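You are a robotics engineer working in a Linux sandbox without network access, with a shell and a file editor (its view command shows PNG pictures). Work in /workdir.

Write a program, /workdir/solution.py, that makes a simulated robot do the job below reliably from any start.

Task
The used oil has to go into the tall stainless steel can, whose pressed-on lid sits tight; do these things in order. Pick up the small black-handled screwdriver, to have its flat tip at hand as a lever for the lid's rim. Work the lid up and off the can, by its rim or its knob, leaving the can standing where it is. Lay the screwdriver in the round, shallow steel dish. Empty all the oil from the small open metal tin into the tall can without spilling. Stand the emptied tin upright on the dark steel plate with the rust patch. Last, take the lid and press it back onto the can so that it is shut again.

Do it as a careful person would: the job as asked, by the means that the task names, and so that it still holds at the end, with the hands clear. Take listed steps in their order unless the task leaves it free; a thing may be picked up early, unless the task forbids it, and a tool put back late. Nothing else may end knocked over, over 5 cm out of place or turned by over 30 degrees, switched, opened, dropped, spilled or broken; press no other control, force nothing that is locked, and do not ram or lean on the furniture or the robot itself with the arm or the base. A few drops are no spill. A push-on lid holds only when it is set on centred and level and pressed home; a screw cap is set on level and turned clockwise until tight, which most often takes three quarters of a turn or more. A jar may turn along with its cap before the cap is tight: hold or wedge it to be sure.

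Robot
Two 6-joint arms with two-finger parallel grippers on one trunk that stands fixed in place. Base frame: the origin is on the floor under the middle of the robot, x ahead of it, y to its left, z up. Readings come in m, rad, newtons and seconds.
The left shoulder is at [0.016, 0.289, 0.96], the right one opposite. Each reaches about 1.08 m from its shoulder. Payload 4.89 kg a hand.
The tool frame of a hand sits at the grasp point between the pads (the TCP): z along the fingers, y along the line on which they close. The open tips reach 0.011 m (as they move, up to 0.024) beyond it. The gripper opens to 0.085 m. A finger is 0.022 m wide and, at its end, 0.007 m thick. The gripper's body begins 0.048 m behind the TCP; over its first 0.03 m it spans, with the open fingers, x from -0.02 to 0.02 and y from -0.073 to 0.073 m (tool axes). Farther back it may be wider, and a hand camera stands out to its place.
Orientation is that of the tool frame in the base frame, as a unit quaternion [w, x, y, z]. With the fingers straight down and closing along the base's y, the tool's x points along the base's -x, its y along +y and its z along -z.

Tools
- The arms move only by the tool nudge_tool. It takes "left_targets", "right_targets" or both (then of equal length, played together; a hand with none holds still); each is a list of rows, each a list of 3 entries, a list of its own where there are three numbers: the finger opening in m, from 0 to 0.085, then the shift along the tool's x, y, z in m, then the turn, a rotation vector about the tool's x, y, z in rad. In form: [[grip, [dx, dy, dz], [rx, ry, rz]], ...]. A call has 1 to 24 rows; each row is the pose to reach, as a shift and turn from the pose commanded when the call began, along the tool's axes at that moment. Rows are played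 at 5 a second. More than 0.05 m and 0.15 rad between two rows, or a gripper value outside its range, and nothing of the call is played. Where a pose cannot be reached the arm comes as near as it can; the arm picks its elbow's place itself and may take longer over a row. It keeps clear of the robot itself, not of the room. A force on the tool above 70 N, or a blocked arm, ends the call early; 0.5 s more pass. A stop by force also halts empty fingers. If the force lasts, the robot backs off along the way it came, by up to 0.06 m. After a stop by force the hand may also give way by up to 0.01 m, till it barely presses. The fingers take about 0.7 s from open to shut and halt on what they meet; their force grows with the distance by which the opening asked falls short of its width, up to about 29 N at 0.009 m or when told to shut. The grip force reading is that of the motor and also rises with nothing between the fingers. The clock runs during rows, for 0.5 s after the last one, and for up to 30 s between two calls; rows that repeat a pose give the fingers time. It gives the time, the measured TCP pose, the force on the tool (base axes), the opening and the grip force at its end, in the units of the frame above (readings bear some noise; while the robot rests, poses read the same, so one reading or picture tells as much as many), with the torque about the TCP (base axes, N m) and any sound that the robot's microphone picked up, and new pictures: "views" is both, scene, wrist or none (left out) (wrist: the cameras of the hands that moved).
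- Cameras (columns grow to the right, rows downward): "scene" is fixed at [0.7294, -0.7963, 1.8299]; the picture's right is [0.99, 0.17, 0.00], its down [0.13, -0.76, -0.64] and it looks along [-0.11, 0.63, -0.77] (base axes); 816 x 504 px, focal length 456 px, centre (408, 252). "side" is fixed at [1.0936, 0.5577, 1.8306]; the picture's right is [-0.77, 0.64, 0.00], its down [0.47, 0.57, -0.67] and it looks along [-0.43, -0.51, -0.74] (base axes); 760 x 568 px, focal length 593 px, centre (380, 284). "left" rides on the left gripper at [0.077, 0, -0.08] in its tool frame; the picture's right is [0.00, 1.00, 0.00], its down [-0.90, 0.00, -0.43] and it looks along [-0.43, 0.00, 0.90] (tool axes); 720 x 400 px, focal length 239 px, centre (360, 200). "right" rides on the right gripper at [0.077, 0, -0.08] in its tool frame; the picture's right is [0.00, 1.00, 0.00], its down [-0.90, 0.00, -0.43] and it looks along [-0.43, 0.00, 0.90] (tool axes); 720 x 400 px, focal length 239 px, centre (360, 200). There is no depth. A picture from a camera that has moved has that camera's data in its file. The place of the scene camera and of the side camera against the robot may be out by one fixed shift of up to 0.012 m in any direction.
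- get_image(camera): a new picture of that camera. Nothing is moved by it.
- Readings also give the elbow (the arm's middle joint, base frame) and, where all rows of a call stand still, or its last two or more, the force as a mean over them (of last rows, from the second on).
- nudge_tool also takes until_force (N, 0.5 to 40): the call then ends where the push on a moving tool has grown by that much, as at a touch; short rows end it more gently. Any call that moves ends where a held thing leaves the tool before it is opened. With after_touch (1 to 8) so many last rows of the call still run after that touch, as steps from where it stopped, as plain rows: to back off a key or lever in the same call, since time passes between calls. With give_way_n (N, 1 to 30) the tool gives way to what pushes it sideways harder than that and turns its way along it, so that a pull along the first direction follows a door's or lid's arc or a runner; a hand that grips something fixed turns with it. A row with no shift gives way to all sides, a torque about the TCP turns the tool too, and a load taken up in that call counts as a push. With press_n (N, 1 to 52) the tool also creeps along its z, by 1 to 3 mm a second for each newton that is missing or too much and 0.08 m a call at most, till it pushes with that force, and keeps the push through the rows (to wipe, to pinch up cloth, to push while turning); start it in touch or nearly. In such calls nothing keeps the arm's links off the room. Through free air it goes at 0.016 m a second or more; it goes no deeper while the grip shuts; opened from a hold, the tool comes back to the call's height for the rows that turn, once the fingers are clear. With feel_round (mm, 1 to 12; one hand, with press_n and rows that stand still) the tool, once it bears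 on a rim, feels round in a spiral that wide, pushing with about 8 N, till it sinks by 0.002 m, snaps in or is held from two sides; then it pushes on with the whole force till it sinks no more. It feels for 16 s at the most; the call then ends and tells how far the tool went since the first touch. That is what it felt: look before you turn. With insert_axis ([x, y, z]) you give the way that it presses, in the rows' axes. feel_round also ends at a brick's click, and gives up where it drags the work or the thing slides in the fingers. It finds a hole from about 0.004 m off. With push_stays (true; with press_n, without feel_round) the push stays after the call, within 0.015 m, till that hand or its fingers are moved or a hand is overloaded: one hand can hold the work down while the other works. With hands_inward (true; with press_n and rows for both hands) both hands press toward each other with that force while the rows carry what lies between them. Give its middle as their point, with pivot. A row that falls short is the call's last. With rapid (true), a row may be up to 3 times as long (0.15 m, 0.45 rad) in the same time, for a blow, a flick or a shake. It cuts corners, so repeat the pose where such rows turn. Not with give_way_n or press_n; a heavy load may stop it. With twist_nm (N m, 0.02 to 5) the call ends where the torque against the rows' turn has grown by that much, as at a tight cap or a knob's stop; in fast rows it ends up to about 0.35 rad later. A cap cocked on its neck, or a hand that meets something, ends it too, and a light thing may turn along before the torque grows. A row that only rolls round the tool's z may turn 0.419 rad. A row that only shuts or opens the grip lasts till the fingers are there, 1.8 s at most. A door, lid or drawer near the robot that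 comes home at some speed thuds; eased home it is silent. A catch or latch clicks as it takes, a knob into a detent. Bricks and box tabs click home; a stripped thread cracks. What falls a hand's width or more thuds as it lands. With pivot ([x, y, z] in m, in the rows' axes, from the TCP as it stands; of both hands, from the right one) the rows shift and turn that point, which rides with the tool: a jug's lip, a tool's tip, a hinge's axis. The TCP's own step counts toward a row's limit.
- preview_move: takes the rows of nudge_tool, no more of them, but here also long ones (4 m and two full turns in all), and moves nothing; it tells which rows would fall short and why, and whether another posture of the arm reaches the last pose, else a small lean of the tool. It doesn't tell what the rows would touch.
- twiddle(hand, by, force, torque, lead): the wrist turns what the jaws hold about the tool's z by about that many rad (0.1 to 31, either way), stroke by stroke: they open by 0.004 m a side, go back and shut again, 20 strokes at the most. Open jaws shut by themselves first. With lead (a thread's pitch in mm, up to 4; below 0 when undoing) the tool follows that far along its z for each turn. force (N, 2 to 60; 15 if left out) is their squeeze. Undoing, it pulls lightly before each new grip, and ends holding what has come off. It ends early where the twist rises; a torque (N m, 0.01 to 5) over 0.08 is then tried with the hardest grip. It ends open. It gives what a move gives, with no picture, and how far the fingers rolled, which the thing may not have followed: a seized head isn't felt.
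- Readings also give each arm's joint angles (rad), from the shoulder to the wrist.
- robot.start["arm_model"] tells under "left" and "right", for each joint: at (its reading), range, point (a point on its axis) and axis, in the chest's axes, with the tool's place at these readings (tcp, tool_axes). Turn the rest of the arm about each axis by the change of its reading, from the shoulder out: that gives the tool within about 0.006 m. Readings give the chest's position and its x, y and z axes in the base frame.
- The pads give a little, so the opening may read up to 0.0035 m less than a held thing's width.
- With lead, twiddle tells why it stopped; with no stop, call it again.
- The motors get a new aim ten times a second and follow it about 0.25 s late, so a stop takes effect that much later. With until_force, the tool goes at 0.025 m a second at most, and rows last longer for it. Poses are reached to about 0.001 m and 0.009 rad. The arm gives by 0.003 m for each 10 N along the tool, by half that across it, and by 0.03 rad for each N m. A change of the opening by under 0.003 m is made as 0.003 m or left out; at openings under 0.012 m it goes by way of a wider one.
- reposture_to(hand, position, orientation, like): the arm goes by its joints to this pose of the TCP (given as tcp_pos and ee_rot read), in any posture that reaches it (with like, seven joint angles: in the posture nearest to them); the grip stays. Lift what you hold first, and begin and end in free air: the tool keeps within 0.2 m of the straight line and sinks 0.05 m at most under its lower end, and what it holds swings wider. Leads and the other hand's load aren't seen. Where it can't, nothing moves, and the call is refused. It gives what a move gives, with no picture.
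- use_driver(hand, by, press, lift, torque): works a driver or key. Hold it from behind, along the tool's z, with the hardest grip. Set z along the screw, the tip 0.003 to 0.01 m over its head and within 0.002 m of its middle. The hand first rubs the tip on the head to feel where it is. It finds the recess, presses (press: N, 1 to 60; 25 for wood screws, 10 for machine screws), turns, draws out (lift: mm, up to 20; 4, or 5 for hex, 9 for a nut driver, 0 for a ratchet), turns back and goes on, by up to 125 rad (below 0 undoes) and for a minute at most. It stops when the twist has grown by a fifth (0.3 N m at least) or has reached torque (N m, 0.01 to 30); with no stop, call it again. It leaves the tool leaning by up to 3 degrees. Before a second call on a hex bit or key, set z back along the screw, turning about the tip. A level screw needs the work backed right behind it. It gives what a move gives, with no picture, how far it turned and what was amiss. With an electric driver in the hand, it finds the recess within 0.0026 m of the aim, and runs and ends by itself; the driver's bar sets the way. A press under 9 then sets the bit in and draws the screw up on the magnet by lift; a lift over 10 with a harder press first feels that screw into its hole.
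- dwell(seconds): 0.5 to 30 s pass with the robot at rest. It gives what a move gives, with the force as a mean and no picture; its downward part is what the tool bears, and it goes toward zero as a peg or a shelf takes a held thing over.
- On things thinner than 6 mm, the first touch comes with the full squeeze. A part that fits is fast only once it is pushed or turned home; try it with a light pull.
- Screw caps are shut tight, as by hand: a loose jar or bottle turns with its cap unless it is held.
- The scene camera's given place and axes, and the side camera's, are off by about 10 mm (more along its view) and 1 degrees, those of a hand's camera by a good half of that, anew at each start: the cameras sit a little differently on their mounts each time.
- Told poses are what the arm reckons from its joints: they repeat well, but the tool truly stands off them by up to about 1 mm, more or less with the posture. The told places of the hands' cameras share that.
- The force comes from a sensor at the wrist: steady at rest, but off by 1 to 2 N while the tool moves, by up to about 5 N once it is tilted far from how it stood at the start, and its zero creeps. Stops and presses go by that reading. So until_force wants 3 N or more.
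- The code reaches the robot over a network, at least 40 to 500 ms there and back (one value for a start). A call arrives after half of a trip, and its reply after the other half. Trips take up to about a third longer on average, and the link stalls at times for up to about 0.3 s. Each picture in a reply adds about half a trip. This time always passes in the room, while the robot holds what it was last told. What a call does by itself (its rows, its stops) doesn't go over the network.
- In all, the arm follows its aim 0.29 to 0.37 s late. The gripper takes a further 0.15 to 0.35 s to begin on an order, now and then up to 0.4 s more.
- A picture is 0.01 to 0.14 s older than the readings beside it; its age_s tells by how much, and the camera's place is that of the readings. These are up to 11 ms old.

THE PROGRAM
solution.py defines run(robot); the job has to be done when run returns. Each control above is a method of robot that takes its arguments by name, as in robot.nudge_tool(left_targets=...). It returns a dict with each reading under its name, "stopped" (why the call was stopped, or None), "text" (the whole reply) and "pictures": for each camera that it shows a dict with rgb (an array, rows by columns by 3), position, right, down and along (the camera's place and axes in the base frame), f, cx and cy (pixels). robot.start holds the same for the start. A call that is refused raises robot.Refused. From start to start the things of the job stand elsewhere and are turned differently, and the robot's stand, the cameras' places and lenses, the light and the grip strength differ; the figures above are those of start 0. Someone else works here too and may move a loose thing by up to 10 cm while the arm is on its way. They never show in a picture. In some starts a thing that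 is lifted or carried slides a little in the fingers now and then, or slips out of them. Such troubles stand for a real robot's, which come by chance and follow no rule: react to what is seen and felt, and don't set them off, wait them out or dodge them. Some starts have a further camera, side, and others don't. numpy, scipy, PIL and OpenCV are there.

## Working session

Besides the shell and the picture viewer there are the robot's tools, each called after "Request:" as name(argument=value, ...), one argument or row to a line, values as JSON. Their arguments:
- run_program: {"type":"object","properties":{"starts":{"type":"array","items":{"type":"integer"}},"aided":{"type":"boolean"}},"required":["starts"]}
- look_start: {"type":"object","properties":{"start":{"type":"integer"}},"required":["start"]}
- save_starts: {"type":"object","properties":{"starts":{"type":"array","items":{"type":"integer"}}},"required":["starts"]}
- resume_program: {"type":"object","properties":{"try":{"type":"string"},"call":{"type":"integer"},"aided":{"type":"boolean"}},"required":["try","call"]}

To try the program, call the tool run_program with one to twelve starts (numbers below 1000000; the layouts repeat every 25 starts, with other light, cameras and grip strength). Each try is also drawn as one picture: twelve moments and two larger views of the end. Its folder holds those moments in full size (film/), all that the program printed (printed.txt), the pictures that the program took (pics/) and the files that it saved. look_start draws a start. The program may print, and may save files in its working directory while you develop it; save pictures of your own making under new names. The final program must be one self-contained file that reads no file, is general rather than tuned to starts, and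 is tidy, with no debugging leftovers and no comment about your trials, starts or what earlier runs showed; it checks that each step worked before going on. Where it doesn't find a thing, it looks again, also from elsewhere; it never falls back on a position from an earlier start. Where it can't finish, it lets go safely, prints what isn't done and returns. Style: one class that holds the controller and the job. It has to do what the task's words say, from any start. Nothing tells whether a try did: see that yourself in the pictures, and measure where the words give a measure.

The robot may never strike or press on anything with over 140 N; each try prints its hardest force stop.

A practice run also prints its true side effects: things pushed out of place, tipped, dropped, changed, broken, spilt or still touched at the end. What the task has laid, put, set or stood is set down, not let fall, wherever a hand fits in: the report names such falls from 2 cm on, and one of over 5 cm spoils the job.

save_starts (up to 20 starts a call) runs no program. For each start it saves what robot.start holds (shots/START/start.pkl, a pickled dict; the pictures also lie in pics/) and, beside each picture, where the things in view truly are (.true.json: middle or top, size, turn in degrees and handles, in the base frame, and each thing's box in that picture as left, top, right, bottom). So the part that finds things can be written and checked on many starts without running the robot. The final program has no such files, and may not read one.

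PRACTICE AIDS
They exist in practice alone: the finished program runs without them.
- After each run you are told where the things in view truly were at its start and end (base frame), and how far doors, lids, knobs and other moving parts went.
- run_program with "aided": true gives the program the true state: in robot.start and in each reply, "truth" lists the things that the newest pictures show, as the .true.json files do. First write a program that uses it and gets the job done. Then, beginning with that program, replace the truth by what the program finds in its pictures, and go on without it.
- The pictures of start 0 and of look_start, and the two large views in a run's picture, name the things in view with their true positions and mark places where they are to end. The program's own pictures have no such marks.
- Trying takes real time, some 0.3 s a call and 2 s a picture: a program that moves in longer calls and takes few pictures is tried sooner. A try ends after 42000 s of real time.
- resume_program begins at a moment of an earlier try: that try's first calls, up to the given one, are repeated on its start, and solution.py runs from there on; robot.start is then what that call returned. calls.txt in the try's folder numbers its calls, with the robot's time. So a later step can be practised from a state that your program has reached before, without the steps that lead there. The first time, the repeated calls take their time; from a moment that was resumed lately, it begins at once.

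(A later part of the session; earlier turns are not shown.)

```bash
cd /workdir && ls && wc -l src/* && cat mk.sh && cat src/a_head.py src/b_motion.py
```

```text
__pycache__
dev0.py
dev1.py
e1.py
e10.py
e11.py
e12.py
e13.py
e14.py
e15.py
e16.py
e2.py
e3.py
e4.py
e5.py
e6.py
e7.py
e8.py
e9.py
fake.py
kin.py
last.sh
lay.py
lib.py
mk.sh
mont.py
off.py
ortho.py
pics
runs
scan.py
shots
sol_off.py
solution.py
src
start0
t.py
t2.py
tab.py
v
  125 src/a_head.py
  256 src/b_motion.py
   94 src/c_vision.py
  157 src/d_find.py
  333 src/e_job.py
  965 total
#!/bin/bash
cd /workdir; cat src/*.py $@ > solution.py; python3 -m py_compile solution.py
"""Empty the tin of used oil into the tall can and shut the can again."""
import itertools

import cv2
import numpy as np
from scipy.optimize import least_squares

HANDS = ("left", "right")
UP = np.array([0.0, 0.0, 1.0])

# Heights over the floor and sizes of the things, in metres.
BENCH = 0.88
TRAVEL = BENCH + 0.29
CAN_RADIUS, CAN_TOP = 0.0585, BENCH + 0.182
LID_RADIUS, LID_SEAT = 0.063, BENCH + 0.162
LID_HEIGHT, KNOB_HEIGHT = 0.027, 0.044
TIN_RADIUS, TIN_HEIGHT, TIN_GRASP = 0.033, 0.042, 0.024
DISH_RADIUS, DISH_HEIGHT, DISH_FLOOR = 0.075, 0.042, 0.0135
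PLATE_LENGTH, PLATE_WIDTH, PLATE_HEIGHT = 0.14, 0.09, 0.01
DRIVER_LENGTH, HANDLE_LENGTH, HANDLE_WIDTH = 0.081, 0.048, 0.013
SIZES = {"can": (CAN_RADIUS, CAN_TOP - BENCH), "lid": (LID_RADIUS, KNOB_HEIGHT), "tin": (TIN_RADIUS, TIN_HEIGHT),
         "dish": (DISH_RADIUS, DISH_HEIGHT), "plate": (0.083, PLATE_HEIGHT), "screwdriver": (0.057, HANDLE_WIDTH)}
GRIP_WIDTH = {"screwdriver": HANDLE_WIDTH, "lid": 0.0225, "tin": 2 * TIN_RADIUS}
WIDE_OPEN = 0.085

# A hand's camera in the tool frame, and a line of sight from it that passes clear of the fingers.
CAMERA, SIGHT = np.array([0.077, 0.0, -0.08]), np.array([-0.225, 0.0, 0.974])

# The left hand's poses for the survey (the right one keeps beside it): x, y, z, lean, roll.
SURVEY = ((0.58, 0.42, 1.20, 35, 0), (0.72, 0.30, 1.22, 0, 0), (0.70, 0.14, 1.22, 0, 90),
          (0.62, 0.16, 1.22, 15, 145), (0.50, 0.40, 1.20, 45, 145))

# The hand as balls in the tool frame: x, y, z, radius.
HAND_BALLS = np.array([
    [0, 0.052, -0.055, 0.022], [0, -0.052, -0.055, 0.022], [0, 0, -0.085, 0.04], [0, 0, -0.13, 0.042],
    [0, 0, -0.18, 0.046], [0, 0, -0.242, 0.062], [0.08, 0, -0.087, 0.023], [-0.042, 0, -0.11, 0.025]])


def turn(vector):
    """The rotation matrix of a rotation vector."""
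    return cv2.Rodrigues(np.asarray(vector, float))[0]


def turn_vector(rotation):
    """The rotation vector of a rotation matrix."""
    return cv2.Rodrigues(np.ascontiguousarray(rotation))[0].ravel()


def yaw(degrees):
    return turn(UP * np.radians(degrees))


def heading(degrees):
    return yaw(degrees)[:, 0]


def bearing(vector):
    return np.degrees(np.arctan2(vector[1], vector[0]))


def aim(azimuth, lean, roll=0.0):
    """Fingers leaning from straight down toward an azimuth; with no roll the camera hangs below them."""
    return yaw(azimuth) @ turn([0, np.radians(180 - lean), 0]) @ yaw(roll)


def at(place, height):
    return np.array([place[0], place[1], height], float)


def apart(a, b):
    return float(np.hypot(a[0] - b[0], a[1] - b[1]))


def grid(middle, halves, step):
    """Points on a level plane around a middle; the first index runs along x."""
    x, y = (np.arange(-round(half / step), round(half / step) + 1) * step for half in np.broadcast_to(halves, 2))
    return np.stack(np.broadcast_arrays(x[:, None], y, 0.0), axis=2) + middle


def summit(scores):
    """The place of a map's highest point, between its cells, and a matrix for how sharp it is; None at the border."""
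    i, j = np.unravel_index(scores.argmax(), scores.shape)
    if not (0 < i < scores.shape[0] - 1 and 0 < j < scores.shape[1] - 1):
        return None
    near = scores[i - 1:i + 2, j - 1:j + 2].astype(float)
    twist = (near[0, 0] + near[2, 2] - near[0, 2] - near[2, 0]) / 4
    bend = -np.array([[np.diff(near[:, 1], 2)[0], twist], [twist, np.diff(near[1], 2)[0]]])
    values, vectors = np.linalg.eigh(bend)
    if values[0] <= 1e-6:
        return None
    slope = np.array([near[2, 1] - near[0, 1], near[1, 2] - near[1, 0]]) / 2
    return [i, j] + np.linalg.solve(bend, slope).clip(-1, 1), vectors * np.sqrt(values / values[1]) @ vectors.T


def circle(radius):
    """An outline as two rows of complex numbers: its points and its directions."""
    around = np.exp(2j * np.pi * np.arange(720) / 720)
    return np.array([radius * around, 1j * around])


def strokes(*ends):
    """An outline of straight strokes, each from one complex point to another."""
    parts = [(np.linspace(a, b, int(abs(b - a) / 0.0004)), (b - a) / abs(b - a)) for a, b in ends]
    return np.hstack([[points, np.full(len(points), direction)] for points, direction in parts])


def box(length, width):
    corners = [complex(x * length, y * width) / 2 for x, y in ((1, 1), (-1, 1), (-1, -1), (1, -1))]
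    return list(zip(corners, corners[1:] + corners[:1]))


# What each thing looks like: its outlines (height over its foot, weight, line), the turn after which it looks the
# same again, and the score from which it counts as seen.
SHAPES = {
    "lid": ([(0.025, 0.45, circle(0.0603)), (0.028, 0.22, circle(0.031)), (0.041, 0.11, circle(0.0105)),
             (-0.001, 0.22, circle(0.0625))], 0, 0.2),
    "can": ([(CAN_TOP - BENCH, 1, circle(0.058))], 0, 0.3),
    "tin": ([(TIN_HEIGHT, 1, circle(0.0321))], 0, 0.3),
    "dish": ([(DISH_HEIGHT, 0.5, circle(DISH_RADIUS)), (DISH_FLOOR, 0.5, circle(0.0635))], 0, 0.25),
    "plate": ([(PLATE_HEIGHT, 1, strokes(*box(PLATE_LENGTH, PLATE_WIDTH)))], 180, 0.2),
    "screwdriver": ([(HANDLE_WIDTH / 2, 1, strokes(*box(HANDLE_LENGTH, HANDLE_WIDTH), *(
        (HANDLE_LENGTH / 2 + side, DRIVER_LENGTH - HANDLE_LENGTH / 2 + side) for side in (-0.002j, 0.002j))))],
        360, 0.35)}


class OilJob:
    """The controller of both arms and the job that they do."""

    def __init__(self, robot):
        self.robot = robot
        self.reply = robot.start
        self.arms = {hand: self.read_arm(robot.start, hand) for hand in HANDS}
        self.home = {hand: self.joints(hand) for hand in HANDS}
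        self.aimed = {hand: self.pose(hand) for hand in HANDS}
        self.opening = dict.fromkeys(HANDS, WIDE_OPEN)
        self.held = dict.fromkeys(HANDS)
        self.grasp_axes = {}
        self.mount = {hand: np.zeros(6) for hand in HANDS}
        self.wood = {}
        self.views = []
        self.bare = None
        self.places = {}
        self.turns = {}
        self.lid_fast = True
        self.driver_tip = None
        self.sense = -1

    # ------------------------------------------------------------------ readings

    def pose(self, hand):
        w, *axis = self.reply[hand + "_ee_rot"]
        length = max(np.linalg.norm(axis), 1e-12)
        return (np.array(self.reply[hand + "_tcp_pos"], float),
                turn(np.array(axis) * 2 * np.arctan2(length, w) / length))

    def joints(self, hand):
        return np.array(self.reply[hand + "_joint angles"], float)[self.arms[hand]["moving"]]

    def gap(self, hand):
        return self.reply[hand + "_finger_gap"]

    def lift_force(self, hand):
        """The mean upward force on the resting tool."""
        self.note(self.robot.dwell(seconds=0.5))
        return self.reply[hand + "_ft_force"][2]

    def note(self, reply):
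        """Take in a reply: its readings, the lid's sounds, and whether a hand has lost its load."""
        self.reply = {**self.reply, **reply}
        heard = " ".join(line for line in reply["text"].splitlines() if line.startswith("heard"))
        if "pop" in heard or "snap" in heard:
            self.lid_fast = heard.rfind("snap") > heard.rfind("pop")
        for hand, name in self.held.items():
            told = "left the tool" in (reply["stopped"] or "") and hand + " hand" in reply["stopped"]
            if name and (told or self.gap(hand) < 0.5 * GRIP_WIDTH[name]):
                self.held[hand] = None
                self.aimed = {each: self.pose(each) for each in HANDS}
                place = self.aimed[hand][0]
                on_can = name == "lid" and apart(place, self.places["can"]) < 0.04
                self.places[name] = at(place, LID_SEAT if on_can else BENCH)
                raise RuntimeError(f"the {name} slipped out of the {hand} hand")

    # ------------------------------------------------------------------ kinematics and clearance

    @staticmethod
    def read_arm(start, hand):
        model = start["arm_model"][hand]
        moving = [i for i, (low, high) in enumerate(model["range"]) if high > low]
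        chest, origin = np.array(start["chest axes"], float).T, np.array(start["chest position"], float)
        axes = np.array(model["axis"], float)[moving] @ chest.T
        left, _, right = np.linalg.svd(chest @ np.array(model["tool_axes"], float).T)
        return {"moving": moving, "at": np.array(model["at"], float)[moving],
                "range": np.array(model["range"], float)[moving],
                "points": np.array(model["point"], float)[moving] @ chest.T + origin,
                "axes": axes / np.linalg.norm(axes, axis=1, keepdims=True),
                "tcp": chest @ np.array(model["tcp"], float) + origin, "tool": left @ right}

    def forward(self, hand, angles):
        """The tool's place and axes, and each joint's point and axis, at these joint angles."""
        arm = self.arms[hand]
        rotation, shift, points, axes = np.eye(3), np.zeros(3), [], []
        for point, axis, angle in zip(arm["points"], arm["axes"], angles - arm["at"]):
            points.append(rotation @ point + shift)
            axes.append(rotation @ axis)
            rotation = rotation @ turn(axis * angle)
            shift = points[-1] - rotation @ point
        return rotation @ arm["tcp"] + shift, rotation @ arm["tool"], np.array(points), np.array(axes)

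    def inverse(self, hand, place, axes, near=None):
        """Joint angles for a pose, or None. With near, the wrist keeps its winding."""
        angles = (self.home[hand] if near is None else near).copy()
        if near is None:
            _, rest, _, hinges = self.forward(hand, angles)
            winding = np.sign(hinges[5] @ rest[:, 2])
            swing = np.cross(rest[:, 2], axes[:, 2])
            rest = turn(swing * np.arccos(np.clip(rest[:, 2] @ axes[:, 2], -1, 1))
                        / max(np.linalg.norm(swing), 1e-9)) @ rest
            angles[5] += winding * np.radians(bearing(rest.T @ axes[:, 0]))
        for _ in range(40):
            now, tool, points, hinges = self.forward(hand, angles)
            error = np.r_[place - now, 0.3 * turn_vector(axes @ tool.T)]
            if np.linalg.norm(error) < 2e-4:
                if near is None:
                    angles[5] = (angles[5] + np.pi) % (2 * np.pi) - np.pi
                return angles if self.joint_room(hand, angles) > 0 else None
            jacobian = np.vstack([np.cross(hinges, now - points).T, 0.3 * hinges.T])
            step = jacobian.T @ np.linalg.solve(jacobian @ jacobian.T + 1e-4 * np.eye(6), error)
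            angles += step * min(1.0, 0.4 / np.abs(step).max())
        return None

    def joint_room(self, hand, angles):
        """How far, in rad, the arm is from its joints' stops, a stretched elbow and a straight wrist."""
        low, high = self.arms[hand]["range"].T
        return min((angles - low).min() - 0.04, (high - angles).min() - 0.04, angles[2] - 0.25,
                   np.sin(angles[4]) - 0.3)

    def obstacles(self, but=()):
        """What stands on the bench, and last the bench itself, as rows of x, y, radius, top."""
        rows = [[*place[:2], SIZES[name][0], place[2] + SIZES[name][1]] for name, place in self.places.items()
                if name not in but and name not in self.held.values() and SIZES[name][1] > 0.02]
        return np.array(rows + [[0.0, 0.0, 9.0, BENCH]])

    def clearance(self, hand, angles, opening, but=()):
        """The least distance of hand and forearm from the bench and what stands on it."""
        place, axes, points, _ = self.forward(hand, angles)
        fingers = [[0, side * (opening / 2 + out), z, radius] for side in (-1, 1)
                   for out, z, radius in ((0.002, 0.005, 0.011), (0.008, -0.022, 0.015))]
        balls = np.vstack([fingers, HAND_BALLS])
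        centres = np.vstack([balls[:, :3] @ axes.T + place, points[3], points[4]])
        radii = np.r_[balls[:, 3], 0.068, 0.068]
        things = self.obstacles(but)
        aside = np.linalg.norm(centres[:, None, :2] - things[:, :2], axis=2) - things[:, 2]
        above = centres[:, None, 2] - things[:, 3]
        gaps = np.hypot(np.maximum(aside, 0), np.maximum(above, 0)) - radii[:, None]
        gaps[:len(fingers), -1] = 1.0
        return gaps.min()

    def merit(self, hand, poses, opening, but=(), angles=None):
        """How well the arm passes through these poses in turn; not above zero where it cannot."""
        worst = 1.0
        for place, axes in poses:
            angles = self.inverse(hand, place, axes, angles)
            if angles is None:
                return -1.0
            worst = min(worst, self.joint_room(hand, angles) / 0.15,
                        self.clearance(hand, angles, opening, but) / 0.025)
        return worst

    def outward(self, hand, place):
        """The azimuth from an arm's foot to a place."""
        return bearing(at(place, 0) - at(self.arms[hand]["points"][0], 0))

    @staticmethod
    def best(choices, merit, what):
        """The first choice with full merit, else the one with most."""
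        found, most = None, 0.0
        for choice in choices:
            value = merit(choice)
            if value >= 1.0:
                return choice
            if value > most:
                found, most = choice, value
        if found is None:
            raise RuntimeError("there is no safe way to " + what)
        return found

    # ------------------------------------------------------------------ motion

    def line(self, hand, place=None, axes=None, step=0.04, rows=1, start=None):
        """Poses along a straight line; what is left out stays as it is."""
        place0, axes0 = start or self.aimed[hand]
        shift = np.zeros(3) if place is None else place - place0
        swing = np.zeros(3) if axes is None else turn_vector(axes @ axes0.T)
        rows = max(rows, int(np.ceil(max(np.linalg.norm(shift) / step, np.linalg.norm(swing) / (3 * step)))))
        return [(place0 + shift * share, turn(swing * share) @ axes0) for share in np.arange(1, rows + 1) / rows]

    def gentle(self, hand, place, axes=None, start=None):
        """Poses along a straight line that begins and ends slowly."""
        fine = self.line(hand, place, axes, 0.001, start=start)
        shares = np.linspace(0, 1, len(fine) // 20 + 4)[1:]
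        return [fine[int(round((len(fine) - 1) * share ** 2 * (3 - 2 * share)))] for share in shares]

    def across(self, hand, start, goal, begin, end):
        """Poses along a straight line, turning as the joints do from begin to end, so the wrist winds its open way."""
        path, pose = [], start
        for share in np.arange(1, 61) / 60:
            further = goal if share == 1 else (start[0] + (goal[0] - start[0]) * share,
                                               self.forward(hand, begin + (end - begin) * share)[1])
            if (share == 1 or np.linalg.norm(further[0] - pose[0]) > 0.034
                    or np.linalg.norm(turn_vector(further[1] @ pose[1].T)) > 0.09):
                path += self.line(hand, *further, step=0.048, start=pose)
                pose = further
        return path

    def route(self, hand, place, axes):
        """Poses up, across and down to a pose: over the can's height, or as high as the arm reaches."""
        place0, axes0 = self.aimed[hand]
        begin, end = self.joints(hand), self.inverse(hand, place, axes)
        if end is None:
            raise RuntimeError(f"the {hand} hand cannot reach {place.round(2)}")

        def legs(height):
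            first, last = (at(place0, max(place0[2], height)), axes0), (at(place, max(place[2], height)), axes)
            return first, self.across(hand, first, last, begin, end), last

        if self.held[hand] in ("tin", "lid"):
            first, _, last = legs(TRAVEL - 0.02)
            return (self.gentle(hand, *first) + self.gentle(hand, *last, start=first)
                    + self.gentle(hand, place, start=last))
        for height in TRAVEL - np.array([0, 0.04, 0.08, 0.12, 0]):
            first, middle, last = legs(height)
            if self.merit(hand, [first] + middle[::3] + [last], self.opening[hand], angles=begin) > 0:
                break
        return ((self.line(hand, *first) if first[0][2] > place0[2] + 1e-3 else []) + middle
                + (self.line(hand, place, start=last) if last[0][2] > place[2] + 1e-3 else []))

    def play(self, paths, **options):
        """Run the hands' poses together; tells whether a touch that was asked for ended them early."""
        count = max(map(len, paths.values()))
        paths = {hand: path + path[-1:] * (count - len(path)) for hand, path in paths.items()}
        for first in range(0, count, 24):
            targets = {}
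            for hand, path in paths.items():
                place0, axes0 = self.aimed[hand]
                targets[hand + "_targets"] = [
                    [self.opening[hand], (axes0.T @ (place - place0)).tolist(), turn_vector(axes0.T @ axes).tolist()]
                    for place, axes in path[first:first + 24]]
            self.note(self.robot.nudge_tool(**targets, **options))
            stopped = self.reply["stopped"]
            for hand, path in paths.items():
                self.aimed[hand] = self.pose(hand) if stopped or "press_n" in options else path[first:first + 24][-1]
            if stopped and not options:
                raise RuntimeError(stopped)
            if stopped:
                return True
        for hand in paths:
            if np.linalg.norm(self.aimed[hand][0] - self.pose(hand)[0]) > 0.025:
                self.aimed[hand] = self.pose(hand)
                raise RuntimeError(f"the {hand} hand did not get where it was sent")
        return False

    def move(self, hand, place=None, axes=None, step=0.04, rows=1, **options):
        return self.play({hand: self.line(hand, place, axes, step, rows)}, **options)

    def shift(self, hand, by, **options):
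        return self.move(hand, self.aimed[hand][0] + by, **options)

    def go(self, hand, place, axes):
        self.play({hand: self.route(hand, place, axes)})

    def grip(self, hand, opening):
        self.opening[hand] = opening
        self.move(hand, rows=2)

    def rest(self, hand):
        """Take a hand out of the way, in front of the bench and off to its own side."""
        place = self.aimed[hand][0]
        if "can" in self.places and place[2] < CAN_TOP and apart(place, self.places["can"]) < 0.13:
            self.shift(hand, heading(bearing(place - self.places["can"])) * 0.025, step=0.01)
        place = at(self.arms[hand]["points"][0] + [0.42, 0, 0], TRAVEL + 0.05)
        self.go(hand, place, aim(0, 20))
```

```bash
cd /workdir && cat src/c_vision.py src/d_find.py
```

```text
    # ------------------------------------------------------------------ pictures

    def look(self, hand):
        """A picture from the camera of a hand at rest, with all that is needed to measure in it."""
        self.note(self.robot.dwell(seconds=0.5))
        self.aimed[hand] = self.pose(hand)
        self.note(self.robot.get_image(camera=hand))
        return self.view(hand, self.reply["pictures"][hand], self.pose(hand), self.gap(hand))

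    @staticmethod
    def view(hand, picture, tool, gap):
        rgb = np.asarray(picture["rgb"], np.float32)
        return {"hand": hand, "rgb": rgb, "grey": rgb.mean(axis=2), "tool": tool, "gap": gap, "f": picture["f"],
                "eye": np.array(picture["position"], float), "middle": np.array([picture["cx"], picture["cy"]]) - 0.5,
                "frame": np.array([picture[axis] for axis in ("right", "down", "along")], float).T}

    def camera(self, view, mount=None):
        """Place and axes of a view's camera, corrected for how it sits on the hand."""
        mount = self.mount[view["hand"]] if mount is None else mount
        return view["eye"] + view["frame"] @ mount[:3], view["frame"] @ turn(mount[3:])

    def project(self, view, points):
        eye, frame = self.camera(view)
        local = (points - eye) @ frame
        return (local[..., :2] * view["f"] / np.maximum(local[..., 2:], 1e-3) + view["middle"]).astype(np.float32)

    def back_project(self, view, pixels, height, mount=None):
        """Where the rays through these pixels meet a level plane."""
        eye, frame = self.camera(view, mount)
        rays = (pixels - view["middle"]) / view["f"] @ frame[:, :2].T + frame[:, 2]
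        return eye + rays * (height - eye[2]) / np.minimum(rays[..., 2:], -1e-3)

    def unhidden(self, view):
        """1 where the hand's own fingers leave the picture free."""
        place, axes = view["tool"]
        half = view["gap"] / 2
        reach = 0.025 - 0.014 * (view["gap"] / WIDE_OPEN) ** 2
        pad = [(0.012, half, half + 0.009, reach), (0.012, half, half + 0.016, -0.027)]
        link = [(0.019, half - 0.012, half + 0.02, -0.022), (0.02, 0.0, half + 0.04, -0.06)]
        palm = [(0.035, 0.0, 0.045, -0.05), (0.035, 0.0, 0.045, -0.08)]
        free = np.ones(view["grey"].shape, np.uint8)
        for side, part in itertools.product((-1, 1), (pad, link, palm)):
            corners = np.array([[x, side * y, z] for wide, *ys, z in part for x in (-wide, wide) for y in ys])
            cv2.fillConvexPoly(free, cv2.convexHull(self.project(view, corners @ axes.T + place)).astype(np.int32), 0)
        free[[0, -1]] = free[:, [0, -1]] = 0
        return cv2.erode(free, np.ones((7, 7), np.uint8)).astype(np.float32)

    def sample(self, view, points, layer="grey"):
        """What the picture shows at a grid of points, and which of them can be seen."""
        pixels = self.project(view, points)
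        return (cv2.remap(view[layer], pixels, None, cv2.INTER_LINEAR, borderMode=cv2.BORDER_REPLICATE),
                cv2.remap(self.unhidden(view), pixels, None, cv2.INTER_NEAREST) > 0)

    def calibrate(self, views):
        """Find how a camera sits on its hand: the bench's grain has to agree between all its views."""
        hand, step, half = views[0]["hand"], 0.0015, 14
        points = grid(views[0]["tool"][0] * [0, 0.6, 0] + [0.8, 0, BENCH], (0.27, 0.5), step)
        for search, slack in ((22, 0.003), (6, 0.0008), (3, 0.0004)):
            flats, usable = [], []
            for view in views:
                flat, seen = self.sample(view, points)
                flat = np.log(flat + 10)
                flats.append(cv2.GaussianBlur(flat, (0, 0), 1.0) - cv2.GaussianBlur(flat, (0, 0), 5))
                sight = self.camera(view)[0] - points
                seen &= sight[..., 2] > 0.5 * np.linalg.norm(sight, axis=2)
                usable.append(cv2.erode(seen.astype(np.uint8), np.ones((2 * half + 1,) * 2, np.uint8)) > 0)
            pairs, edge = [], half + search
            for a, b in itertools.combinations(range(len(views)), 2):
                matches = []
                for i, j in np.argwhere((usable[a] & usable[b])[edge:-edge:20, edge:-edge:20]) * 20 + edge:
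                    scores = cv2.matchTemplate(flats[b][i - edge:i + edge + 1, j - edge:j + edge + 1],
                                               flats[a][i - half:i + half + 1, j - half:j + half + 1],
                                               cv2.TM_CCOEFF_NORMED)
                    peak = summit(scores)
                    if peak and scores.max() > 0.7:
                        matches.append((points[i, j], points[i, j] + at(peak[0] - search, 0) * step, peak[1]))
                if matches:
                    here, there, sharpness = map(np.array, zip(*matches))
                    pairs.append((views[a], self.project(views[a], here), views[b], self.project(views[b], there),
                                  sharpness))
            if sum(len(pair[1]) for pair in pairs) < 40:
                raise RuntimeError(f"the {hand} camera does not see the bench")

            def misfit(mount):
                gaps = [np.einsum("nij,nj->ni", sharpness, (self.back_project(a, in_a, BENCH, mount)
                                                            - self.back_project(b, in_b, BENCH, mount))[:, :2])
                        for a, in_a, b, in_b, sharpness in pairs]
                return np.r_[np.concatenate(gaps).ravel() / slack, mount / 0.02]

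            fit = least_squares(misfit, self.mount[hand], loss="cauchy", x_scale=0.01)
            self.mount[hand] = fit.x
        self.wood[hand] = np.log(10 + np.median(np.concatenate(
            [cv2.remap(a["rgb"], in_a[None], None, cv2.INTER_LINEAR)[0] for a, in_a, *_ in pairs]), axis=0))

    # ------------------------------------------------------------------ finding things

    def trust(self, view, points, seen):
        """How much a view tells of these points: nothing behind the fingers or the can, most from close above."""
        sight = self.camera(view)[0] - points
        distance = np.linalg.norm(sight, axis=2)
        if "can" in self.places and points[0, 0, 2] < LID_SEAT:
            to_can = (self.places["can"] - points)[..., :2]
            along = sight[..., :2] * ((CAN_TOP + 0.01 - points[..., 2:]) / np.maximum(sight[..., 2:], 0.01))
            share = ((to_can * along).sum(axis=2) / (along ** 2).sum(axis=2).clip(1e-9)).clip(0, 1)
            seen = seen & (np.linalg.norm(to_can - along * share[..., None], axis=2) > LID_RADIUS + 0.003)
        return seen * (sight[..., 2] / distance - 0.3).clip(0) / distance ** 2

    def edges(self, views, points, step):
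        """Edges that lie in the plane of these points, as doubled directions, and where any view saw it."""
        total, weights = 0, 0
        for view in views:
            flat, seen = self.sample(view, points, "rgb")
            flat = cv2.GaussianBlur(np.log(flat + 20), (0, 0), max(0.7, 0.0007 / step))
            along_x, along_y = np.gradient(flat, step, axis=(0, 1))
            slopes = along_y - 1j * along_x
            weight = self.trust(view, points, seen)
            strength = (np.abs(slopes) ** 2).mean(axis=2)
            total = total + weight * (slopes ** 2).mean(axis=2) / (strength + (30 + 0.03 / step) ** 2)
            weights = weights + weight
        return total / np.maximum(weights, 1e-6), (weights > 0).astype(float)

    def colours(self, views, points):
        """The logarithm of the colours in a plane against the bench's wood, as most views have them."""
        layers = []
        for view in views:
            flat, seen = self.sample(view, points, "rgb")
            layers.append(np.where(self.trust(view, points, seen)[..., None] > 0.5,
                                   np.log(flat + 10) - self.wood[view["hand"]], np.inf))
        layers = np.sort(layers, axis=0)
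        count = np.isfinite(layers).sum(axis=0, keepdims=True)
        middle = sum(np.take_along_axis(layers, index, 0)[0] for index in ((count - 1).clip(0) // 2, count // 2)) / 2
        return np.where(count[0] > 0, middle, 0).astype(np.float32), count[0, ..., 0] > 0

    @staticmethod
    def wooden(colours):
        red, green, blue = np.moveaxis(colours, 2, 0)
        return (np.abs(blue - red) < 0.16) & (np.abs(red - green) < 0.1) & (np.abs(green) < 0.55)

    def match(self, name, views, middle, halves, step, turns):
        """The best place and turn for a thing's outlines on a grid, and how well they lie on edges there."""
        outlines = SHAPES[name][0]
        rim = int(max(np.abs(outline[0]).max() for *_, outline in outlines) / step) + 2
        points = grid(middle, np.add(halves, rim * step), step)
        fields = [self.edges(views, points + UP * height, step) for height, *_ in outlines]
        likely = np.ones(points.shape[:2])
        if name in ("screwdriver", "plate") and step > 0.001:
            colours = self.colours(views, points + UP * outlines[0][0])[0]
            clues = {"screwdriver": ((-colours[..., 1], 0.003, 0.6), (self.wooden(colours), 0.025, 0.55)),
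                     "plate": ((colours[..., 0] - colours[..., 1], 0.012, 0.15),)}
            for layer, blur, enough in clues[name][:2 if middle[2] == BENCH else 1]:
                likely *= (cv2.GaussianBlur(layer.astype(float), (0, 0), blur / step) / enough).clip(0, 1)
        found = (middle, 0.0, 0.0)
        for degrees in turns:
            spin, scores, shown = np.exp(1j * np.radians(degrees)), 0, 0
            for (_, weight, (outline, directions)), (field, seen) in zip(outlines, fields):
                cells = tuple(np.round(part / step).astype(int) + rim for part in ((outline * spin).real,
                                                                                   (outline * spin).imag))
                kernel = np.zeros((2 * rim + 1,) * 2, complex)
                np.add.at(kernel, cells, (directions * spin) ** 2 * weight / len(outline))
                scores += cv2.filter2D(field.real, -1, kernel.real) + cv2.filter2D(field.imag, -1, kernel.imag)
                shown += cv2.filter2D(seen, -1, np.abs(kernel))
            scores = (scores * likely / np.maximum(shown, 0.7))[rim:-rim, rim:-rim]
            if scores.max() > found[2]:
                peak = summit(scores)
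                cell = peak[0] if peak else np.unravel_index(scores.argmax(), scores.shape)
                found = (at(points[rim, rim, :2] + np.multiply(cell, step), middle[2]), float(degrees), scores.max())
                self.debug = scores
        return found

    def locate(self, name, views, middle, halves):
        """A thing's foot and turn near a middle that lies at its foot's height, and how sure that is."""
        period = SHAPES[name][1]
        place, degrees, score = self.match(name, views, middle, halves, 0.002, range(0, max(period, 1), 6))
        place, degrees, _ = self.match(name, views, place, 0.004, 0.0005,
                                       degrees + np.arange(-5, 5.1) if period else [0])
        return place, degrees, score

    def survey(self):
        """Look over the bench with the free hands, and find all that is not known."""
        hands = [hand for hand in HANDS if self.held[hand] not in ("tin", "lid")]
        further = 0.03 * np.sin(len(self.views))
        views = []
        for x, y, z, lean, roll in SURVEY:
            goals = {"left": ([x + further, y, z], roll), "right": ([x + further, y - 0.6, z], -roll)}
            self.play({hand: self.route(hand, np.array(goals[hand][0]), aim(0, lean, goals[hand][1]))
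                       for hand in hands})
            views += [self.look(hand) for hand in hands]
        self.views += views
        for hand in hands:
            if hand not in self.wood:
                self.calibrate([view for view in self.views if view["hand"] == hand])
        for name in SHAPES:
            if name not in self.places:
                feet = (LID_SEAT, BENCH)[:1 if self.lid_fast else 2] if name == "lid" else (BENCH,)
                self.record(name, *max((self.locate(name, views, np.array([0.74, 0.0, foot]), (0.24, 0.68))
                                        for foot in feet), key=lambda found: found[2])[:2])
        points = grid([0.76, 0.0, BENCH + 0.004], (0.3, 0.7), 0.004)
        colours, seen = self.colours(views, points)
        bare = seen & self.wooden(cv2.GaussianBlur(colours, (0, 0), 1)) & (self.edges(views, points, 0.004)[0].real < 0.1)
        self.bare = points, cv2.distanceTransform(np.pad(bare, 1).astype(np.uint8), cv2.DIST_L2, 5)[1:-1, 1:-1] * 0.004

    def record(self, name, place, degrees):
        self.places[name], self.turns[name] = place, degrees
        if name == "lid" and place[2] == LID_SEAT and (self.lid_fast or "can" not in self.places):
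            self.places["can"] = at(place, BENCH)

    def find(self, name, hand, ways):
        """Look at a thing from close by, and from elsewhere if it is not there; ways gives the hand's axes for a place."""
        if name not in self.places:
            self.survey()
        near = 0.25 if self.held[hand] == "tin" else 0.2
        for _ in range(3):
            known = self.places[name]
            top = known + UP * SHAPES[name][0][0][0]
            for distance, aside in ((near, (0, 0)), (0.33, (0, 0)), (0.3, (-0.05, 0.08)), (0.3, (0.05, -0.08))):
                poses = [(top + at(aside, 0) - axes @ (CAMERA + SIGHT * far), axes)
                         for far in (distance, distance + 0.06) for axes in ways(known)]
                self.go(hand, *self.best(poses, lambda pose: self.merit(hand, [pose], self.opening[hand]),
                                         "look at the " + name))
                place, degrees, score = self.locate(name, [self.look(hand)], known, 0.13)
                if score > SHAPES[name][2]:
                    break
            else:
                del self.places[name]
                raise RuntimeError(f"the {name} is not to be seen")
            self.record(name, place, degrees)
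            if apart(known, place) < 0.02 and distance == near:
                break
        return self.places[name]

    def free_spots(self, name):
        """Places on bare wood with room for a thing, the roomiest and nearest first."""
        points, room = self.bare
        for other, place in self.places.items():
            if other not in self.held.values():
                room = np.minimum(room, np.linalg.norm(points[..., :2] - place[:2], axis=2) - SIZES[other][0]
                                  - (0.04 if other in ("can", "tin") else 0))
        room, points = room[::5, ::5].ravel() - SIZES[name][0], points[::5, ::5].reshape(-1, 3)
        cost = 0.3 * points[:, 0] + 0.05 * np.abs(points[:, 1] - self.places[name][1]) - np.minimum(room, 0.04)
        return [at(points[i], BENCH) for i in np.argsort(cost) if room[i] > 0.005][:40]

    def oil_left(self):
        """The share of the held tin's mouth that shows oil."""
        view = self.look("left")
        place, axes = view["tool"]
        upright = axes @ self.grasp_axes["left"].T
        disc = grid(UP * (TIN_HEIGHT - TIN_GRASP), TIN_RADIUS, 0.001)
        colours = np.log(self.sample(view, disc @ upright.T + place, "rgb")[0] + 10) - self.wood["left"]
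        inside = np.linalg.norm(disc[..., :2], axis=2) < 0.85 * TIN_RADIUS
        return (colours[..., 1] - colours[..., 2] > 0.4)[inside].mean()
```

```bash
cd /workdir && cat src/e_job.py
```

```text
    # ------------------------------------------------------------------ taking and putting down

    def leaning(self, hand, lean, roll=0, swings=(0, 20, -20, 40, -40, 60, -60, 90, -90)):
        """A function that gives the hand's axes for work at a place, pointing away from the arm's foot or nearly."""
        return lambda place: [aim(self.outward(hand, place) + swing, lean, roll) for swing in swings]

    def tin_ways(self, lean, senses):
        """The same with the camera on top, where the wrist has to keep to one side of its stop."""
        return self.leaning("left", lean, 180, [sense * swing for swing in (20, 30, 45, 60, 80) for sense in senses])

    def hold_at(self, name, foot, axes):
        """The TCP's place with a thing in the hand whose foot is at the given place."""
        if name == "lid":
            return foot + UP * (KNOB_HEIGHT - 0.001) - axes[:, 2] * 0.012
        if name == "tin":
            return foot + UP * TIN_GRASP
        return foot + UP * HANDLE_WIDTH / 2 - axes[:, 2] * 0.0185

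    def approach_merit(self, hand, name, foot, axes, opening):
        place = self.hold_at(name, foot, axes)
        but = [name] + [other for other, there in self.places.items() if apart(there, foot) < 0.6 * SIZES[other][0]]
        return self.merit(hand, [(place + UP * 0.08, axes), (place, axes)], opening, but)

    def take(self, hand, name, foot, axes, opening, above):
        """Come down on a thing and shut the fingers on it; gives the upward force on the empty hand."""
        place = self.hold_at(name, foot, axes)
        self.opening[hand] = opening
        path = self.line(hand, place + UP * above, axes)
        if len(path) > 8 or self.merit(hand, path, opening, (name,), self.joints(hand)) <= 0.2:
            path = self.route(hand, place + UP * above, axes)
        self.play({hand: path})
        if self.move(hand, place, step=0.01, until_force=7) and self.pose(hand)[0][2] > place[2] + 0.003:
            self.shift(hand, UP * 0.02, step=0.01)
            raise RuntimeError(f"the fingers met something on the way to the {name}")
        empty = self.lift_force(hand)
        self.grip(hand, 0.0)
        if abs(self.gap(hand) - GRIP_WIDTH[name]) > 0.004:
            self.grip(hand, opening)
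            raise RuntimeError(f"the fingers missed the {name}")
        self.held[hand], self.grasp_axes[hand] = name, axes
        return empty

    def let_go(self, hand, foot):
        name, self.held[hand] = self.held[hand], None
        self.places[name] = foot
        self.grip(hand, min(WIDE_OPEN, GRIP_WIDTH[name] + (0.017 if name == "screwdriver" else 0.03)))
        self.shift(hand, UP * 0.055, step=0.015)

    def set_down(self, hand, foot, axes):
        """Lower the held thing till it bears at the expected height, and let it go."""
        name = self.held[hand]
        place = self.hold_at(name, foot, axes)
        self.go(hand, place + UP * 0.05, axes)
        if not self.move(hand, place + UP * 0.016, step=0.01, until_force=7):
            for _ in range(3):
                touched = self.move(hand, place - UP * 0.012, step=0.003, until_force=4)
                if self.pose(hand)[0][2] < place[2] + 0.003:
                    break
                self.shift(hand, UP * 0.002)
            if touched and self.pose(hand)[0][2] < place[2] + 0.012:
                return self.let_go(hand, foot)
        self.move(hand, place + UP * 0.05, step=0.01)
        raise RuntimeError(f"the {name} did not come to rest where it should")

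    def put_aside(self, hand):
        """Set what a hand holds on a free spot of the bench."""
        name = self.held[hand]
        ways = {"lid": self.leaning(hand, 45, swings=(0, 25, -25)), "tin": self.tin_ways(50, [self.sense]),
                "screwdriver": self.leaning(hand, 0)}[name]
        foot, axes = self.best([(foot, axes) for foot in self.free_spots(name) for axes in ways(foot)],
                               lambda choice: self.approach_merit(hand, name, *choice, GRIP_WIDTH[name] + 0.02),
                               f"put the {name} down")
        try:
            self.set_down(hand, foot, axes)
        finally:
            points, room = self.bare
            room[np.linalg.norm(points[..., :2] - foot[:2], axis=2) < 0.04 * bool(self.held[hand])] = 0

    # ------------------------------------------------------------------ the job

    def take_driver(self):
        if self.held["right"]:
            return
        name = "screwdriver"
        if name not in self.places:
            self.survey()

        def ways(place):
            shaft = self.turns[name]
            choices = [turn(heading(shaft) * np.radians(lean)) @ aim(shaft + flip, 0)
                       for lean in (0, 8, -8, 14, -14) for flip in (0, 180)]
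            return [self.best(choices, lambda axes: self.approach_merit("right", name, place, axes, 0.028) + 0.3,
                              "take the screwdriver")]

        self.opening["right"] = 0.06
        handle = self.find(name, "right", lambda place: ways(place) + self.leaning("right", 15)(place))
        shaft = heading(self.turns[name])
        axes = ways(handle + shaft * 0.0085)[0]
        self.take("right", name, handle + shaft * 0.0085, axes, 0.028, 0.03)
        tip = handle + shaft * (DRIVER_LENGTH - HANDLE_LENGTH / 2) + UP * HANDLE_WIDTH / 2
        self.driver_tip = axes.T @ (tip - self.aimed["right"][0])
        self.shift("right", UP * 0.05, step=0.015)

    def lever_pose(self, tip, azimuth, rise):
        """The right hand's pose with the blade at a point, aimed along an azimuth and rising by some degrees."""
        axes = turn(heading(azimuth + 90) * np.radians(rise)) @ aim(azimuth - 90, 65, 90 * np.sign(self.driver_tip[0]))
        return tip - axes @ self.driver_tip, axes

    def blade(self):
        place, axes = self.pose("right")
        return place + axes @ self.driver_tip

    def pry_lid(self):
        """Steady the can in the left hand's open fingers and lever the rim up from the other side."""
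        def fork(azimuth, back=0.0):
            return at(self.places["can"] + heading(azimuth) * (0.051 + back), LID_SEAT - 0.01), aim(azimuth - 180, 62)

        def lever(azimuth, radius, height, rise=-5):
            return self.lever_pose(at(self.places["can"] - heading(azimuth) * radius, height), azimuth, rise)

        def merit(azimuth):
            poses = [lever(azimuth, 0.15, TRAVEL), lever(azimuth, 0.06, LID_SEAT), lever(azimuth, 0.06, LID_SEAT, 19)]
            return min(self.merit("right", poses, HANDLE_WIDTH, ("can", "lid")),
                       self.merit("left", [fork(azimuth, 0.04), fork(azimuth)], WIDE_OPEN, ("can", "lid")))

        if "lid" not in self.places:
            self.survey()
        azimuth = self.best((120, 110, 130, 100, 140, 90), merit, "lever the lid")
        toward = heading(azimuth)
        self.opening["left"] = WIDE_OPEN
        self.go("right", *lever(azimuth, 0.15, TRAVEL - 0.02))
        self.find("lid", "left", lambda place: [aim(azimuth - 180, 25)] + self.leaning("left", 25)(place))
        self.go("left", *fork(azimuth, 0.04))
        self.move("right", *lever(azimuth, 0.05, LID_SEAT + LID_HEIGHT + 0.025))
        if not self.shift("right", -UP * 0.04, step=0.004, until_force=4):
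            raise RuntimeError("the blade did not find the lid")
        rim = self.blade()[2] - LID_HEIGHT - 0.0025
        self.play({"right": [lever(azimuth, radius, rim + height) for radius, height in
                             ((0.05, 0.037), (0.08, 0.037), (0.08, -0.0055), (0.07, -0.0055))],
                   "left": self.line("left", *fork(azimuth, 0.008), rows=3)})
        for squeeze in (0.007, 0.008, 0.009, 0.011):
            self.lever_once(azimuth, rim, squeeze)
            if not self.lid_fast:
                break
        self.play({"right": self.line("right", self.aimed["right"][0] - toward * 0.05, rows=2),
                   "left": self.line("left", self.aimed["left"][0] + toward * 0.04, rows=2)})
        if self.lid_fast:
            raise RuntimeError("the lid is still fast")

    def lever_once(self, azimuth, rim, squeeze):
        """Pinch the can between fingers and blade, lever till the lid pops, and raise it off its catch."""
        toward, low = heading(azimuth), self.aimed["left"][0][2]
        if not self.play({hand: self.line(hand, self.aimed[hand][0] + toward * 0.022 * sign, step=0.003)
                          for hand, sign in (("right", 1), ("left", -1))}, until_force=4):
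            raise RuntimeError("the hands did not find the can's wall")
        tip = at(self.blade(), rim)
        self.move("right", *self.lever_pose(tip, azimuth, -5), rows=3)
        tip = tip + toward * squeeze
        self.play({"right": self.line("right", *self.lever_pose(tip, azimuth, -5), rows=4),
                   "left": self.line("left", at(self.aimed["left"][0] - toward * squeeze, low - 0.002), rows=4)})
        for rise in range(-1, 20, 4):
            self.move("right", *self.lever_pose(tip, azimuth, rise), rows=2)
            if not self.lid_fast:
                break
        right, left = self.pose("right")[0], self.pose("left")[0]
        self.play({"right": self.line("right", at(right, self.aimed["right"][0][2]), rows=6),
                   "left": self.line("left", at(left, low + 0.0035), rows=6)})
        if not self.lid_fast:
            self.play({hand: self.line(hand, self.aimed[hand][0] + UP * 0.005, rows=3) for hand in HANDS})
        place, axes = self.aimed["right"]
        paths = {"right": self.line("right", *self.lever_pose(at(place + axes @ self.driver_tip, rim - 0.0055),
                                                              azimuth, -5), rows=5),
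                 "left": self.line("left", at(left, low), rows=5)}
        self.play({hand: paths[hand] + [(paths[hand][-1][0] + toward * 0.007 * sign, paths[hand][-1][1])]
                   for hand, sign in (("right", -1), ("left", 1))})

    def take_lid(self):
        """Take the lid by its knob and lift it a little; tells whether it came alone."""
        self.opening["left"] = WIDE_OPEN
        foot = self.find("lid", "left", self.leaning("left", 25))
        axes = self.best(self.leaning("left", 45)(foot),
                         lambda axes: self.approach_merit("left", "lid", foot, axes, 0.05), "take the lid")
        empty = self.take("left", "lid", foot, axes, 0.05, 0.035)
        self.shift("left", UP * 0.007, rows=3)
        if foot[2] == LID_SEAT and empty - self.lift_force("left") > 3.2:
            self.shift("left", -UP * 0.007, rows=4)
            self.let_go("left", foot)
            self.lid_fast = True
            return False
        self.shift("left", UP * 0.04, step=0.01)
        return True

    def open_can(self):
        if not self.held["left"]:
            if self.lid_fast:
                self.take_driver()
                self.pry_lid()
            self.rest("right")
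            if not self.take_lid():
                raise RuntimeError("the lid is still fast")
        self.put_aside("left")
        self.rest("left")

    def lay_driver(self):
        name = "screwdriver"
        self.take_driver()
        ways = self.leaning("right", 0)
        floor = self.find("dish", "right", self.leaning("right", 15)) + UP * DISH_FLOOR
        axes = self.best(ways(floor), lambda axes: self.approach_merit("right", name, floor, axes, 0.03) + 0.3,
                         "reach into the dish")
        foot = floor - axes[:, 0] * np.sign(self.driver_tip[0]) * 0.008
        self.set_down("right", foot, axes)
        self.grip("right", 0.06)
        if apart(self.find(name, "right", self.leaning("right", 15)), floor) > 0.06:
            raise RuntimeError("the screwdriver is not in the dish")
        self.rest("right")

    def pour_path(self, level, sense):
        """Poses that roll the tin over from a level grasp, keeping its lip above the middle of the can."""
        azimuth, tin_axis = bearing(level[:, 2]), level.T @ UP
        path = []
        for lean, roll in ([(lean, 0) for lean in np.linspace(50, 35, 5)] + [(35, roll) for roll in range(3, 181, 3)]
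                           + [(lean, 180) for lean in np.linspace(38, 72, 12)]):
            axes = aim(azimuth, lean, 180 - sense * roll)
            mouth = axes @ tin_axis
            downhill = mouth * mouth[2] - UP + heading(azimuth) * 1e-6
            lip = mouth * (TIN_HEIGHT - TIN_GRASP) + downhill / np.linalg.norm(downhill) * TIN_RADIUS
            path.append((at(self.places["can"], CAN_TOP + 0.022 + TIN_HEIGHT * max(mouth[2], 0)) - lip, axes))
        return path

    def plan_pour(self, sense):
        paths = [self.pour_path(level, sense) for level in self.tin_ways(50, [sense])(self.places["can"])]
        merits = [self.merit("left", path[::8] + path[-1:], 2 * TIN_RADIUS, ("tin",)) for path in paths]
        return paths[int(np.argmax(merits))], max(merits)

    def take_tin(self):
        if self.held["left"]:
            return
        self.opening["left"] = WIDE_OPEN
        pours = {sense: self.plan_pour(sense)[1] for sense in (-1, 1)}
        senses = [sense for sense in sorted(pours, key=pours.get, reverse=True) if pours[sense] > 0]
        foot = self.find("tin", "left", self.tin_ways(20, senses))
        self.sense, axes = self.best(
            [(sense, axes) for sense in senses for axes in self.tin_ways(50, [sense])(foot)],
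            lambda choice: self.approach_merit("left", "tin", foot, choice[1], WIDE_OPEN) + 0.2, "take the tin")
        self.take("left", "tin", foot, axes, WIDE_OPEN, 0.055)

    def pour_oil(self):
        self.take_tin()
        self.find("can", "left", self.tin_ways(50, [self.sense]))
        path, merit = self.plan_pour(self.sense)
        if merit <= 0:
            raise RuntimeError("there is no safe way to pour")
        self.go("left", *path[0])
        self.play({"left": path[1:25]})
        for seconds in (4, 10, 20):
            self.play({"left": path[25:]})
            self.note(self.robot.dwell(seconds=seconds))
            self.play({"left": path[:23:-2]})
            oil = self.oil_left()
            if oil < 0.03:
                break
        self.play({"left": path[22::-2]})
        if oil >= 0.03:
            raise RuntimeError("there is still oil in the tin")

    def stand_tin(self):
        self.take_tin()
        ways = self.tin_ways(50, [self.sense])
        top = self.find("plate", "left", ways) + UP * PLATE_HEIGHT
        self.set_down("left", top, self.best(
            ways(top), lambda axes: self.approach_merit("left", "tin", top, axes, WIDE_OPEN), "reach the plate"))
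        if apart(self.find("tin", "left", self.tin_ways(20, [self.sense])), top) > 0.025:
            raise RuntimeError("the tin does not stand on the plate")

    def shut_can(self):
        if self.held["left"]:
            self.put_aside("left")
        if self.places.get("lid", UP)[2] != LID_SEAT:
            self.find("can", "left", self.leaning("left", 25))
        if not self.take_lid():
            return
        seat = at(self.places["can"], LID_SEAT)
        axes = self.best(self.leaning("left", 45)(seat),
                         lambda axes: self.approach_merit("left", "lid", seat, axes, 0.05), "put the lid on")
        place = self.hold_at("lid", seat, axes)
        self.go("left", place + UP * 0.034, axes)
        free = self.lift_force("left")
        self.move("left", place - UP * 0.004, step=0.003, until_force=4)
        if self.pose("left")[0][2] > place[2] + 0.006:
            self.move("left", rows=2, press_n=7, feel_round=9, insert_axis=(self.aimed["left"][1].T @ -UP).tolist())
        if abs(self.pose("left")[0][2] - place[2]) < 0.008:
            for _ in range(12):
                if self.lid_fast or self.reply["left_ft_force"][2] - free > 48:
                    break
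                self.shift("left", -UP * 0.003, rows=2)
            self.move("left", self.pose("left")[0] + UP * 0.001, rows=3)
        if not self.lid_fast:
            self.move("left", at(self.aimed["left"][0], place[2] + 0.045), step=0.008)
            raise RuntimeError("the lid did not go home")
        self.let_go("left", seat)

    def clear_hands(self, finally_):
        """Take the hands back; with finally_, after setting down what they hold."""
        for hand in HANDS:
            try:
                if self.held[hand] and finally_:
                    self.put_aside(hand)
                if self.held[hand] not in ("tin", "lid"):
                    self.rest(hand)
            except (RuntimeError, self.robot.Refused) as trouble:
                print(f"The {hand} hand is not clear: {trouble}.")

    def work(self):
        steps = [(self.take_driver, "picking up the screwdriver"), (self.open_can, "taking the lid off"),
                 (self.lay_driver, "laying the screwdriver in the dish"), (self.pour_oil, "pouring the oil"),
                 (self.stand_tin, "standing the tin on the plate"), (self.shut_can, "shutting the can")]
        failures = 0
        while steps and failures < 5:
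            try:
                steps[0][0]()
                steps, failures = steps[1:], 0
            except (RuntimeError, self.robot.Refused) as trouble:
                print(f"Trouble with {steps[0][1]}: {trouble}.")
                failures += 1
                self.clear_hands(False)
        self.clear_hands(True)
        print("Not done: " + ", ".join(what for _, what in steps) + "." if steps else "The job is done.")


def run(robot):
    OilJob(robot).work()
```

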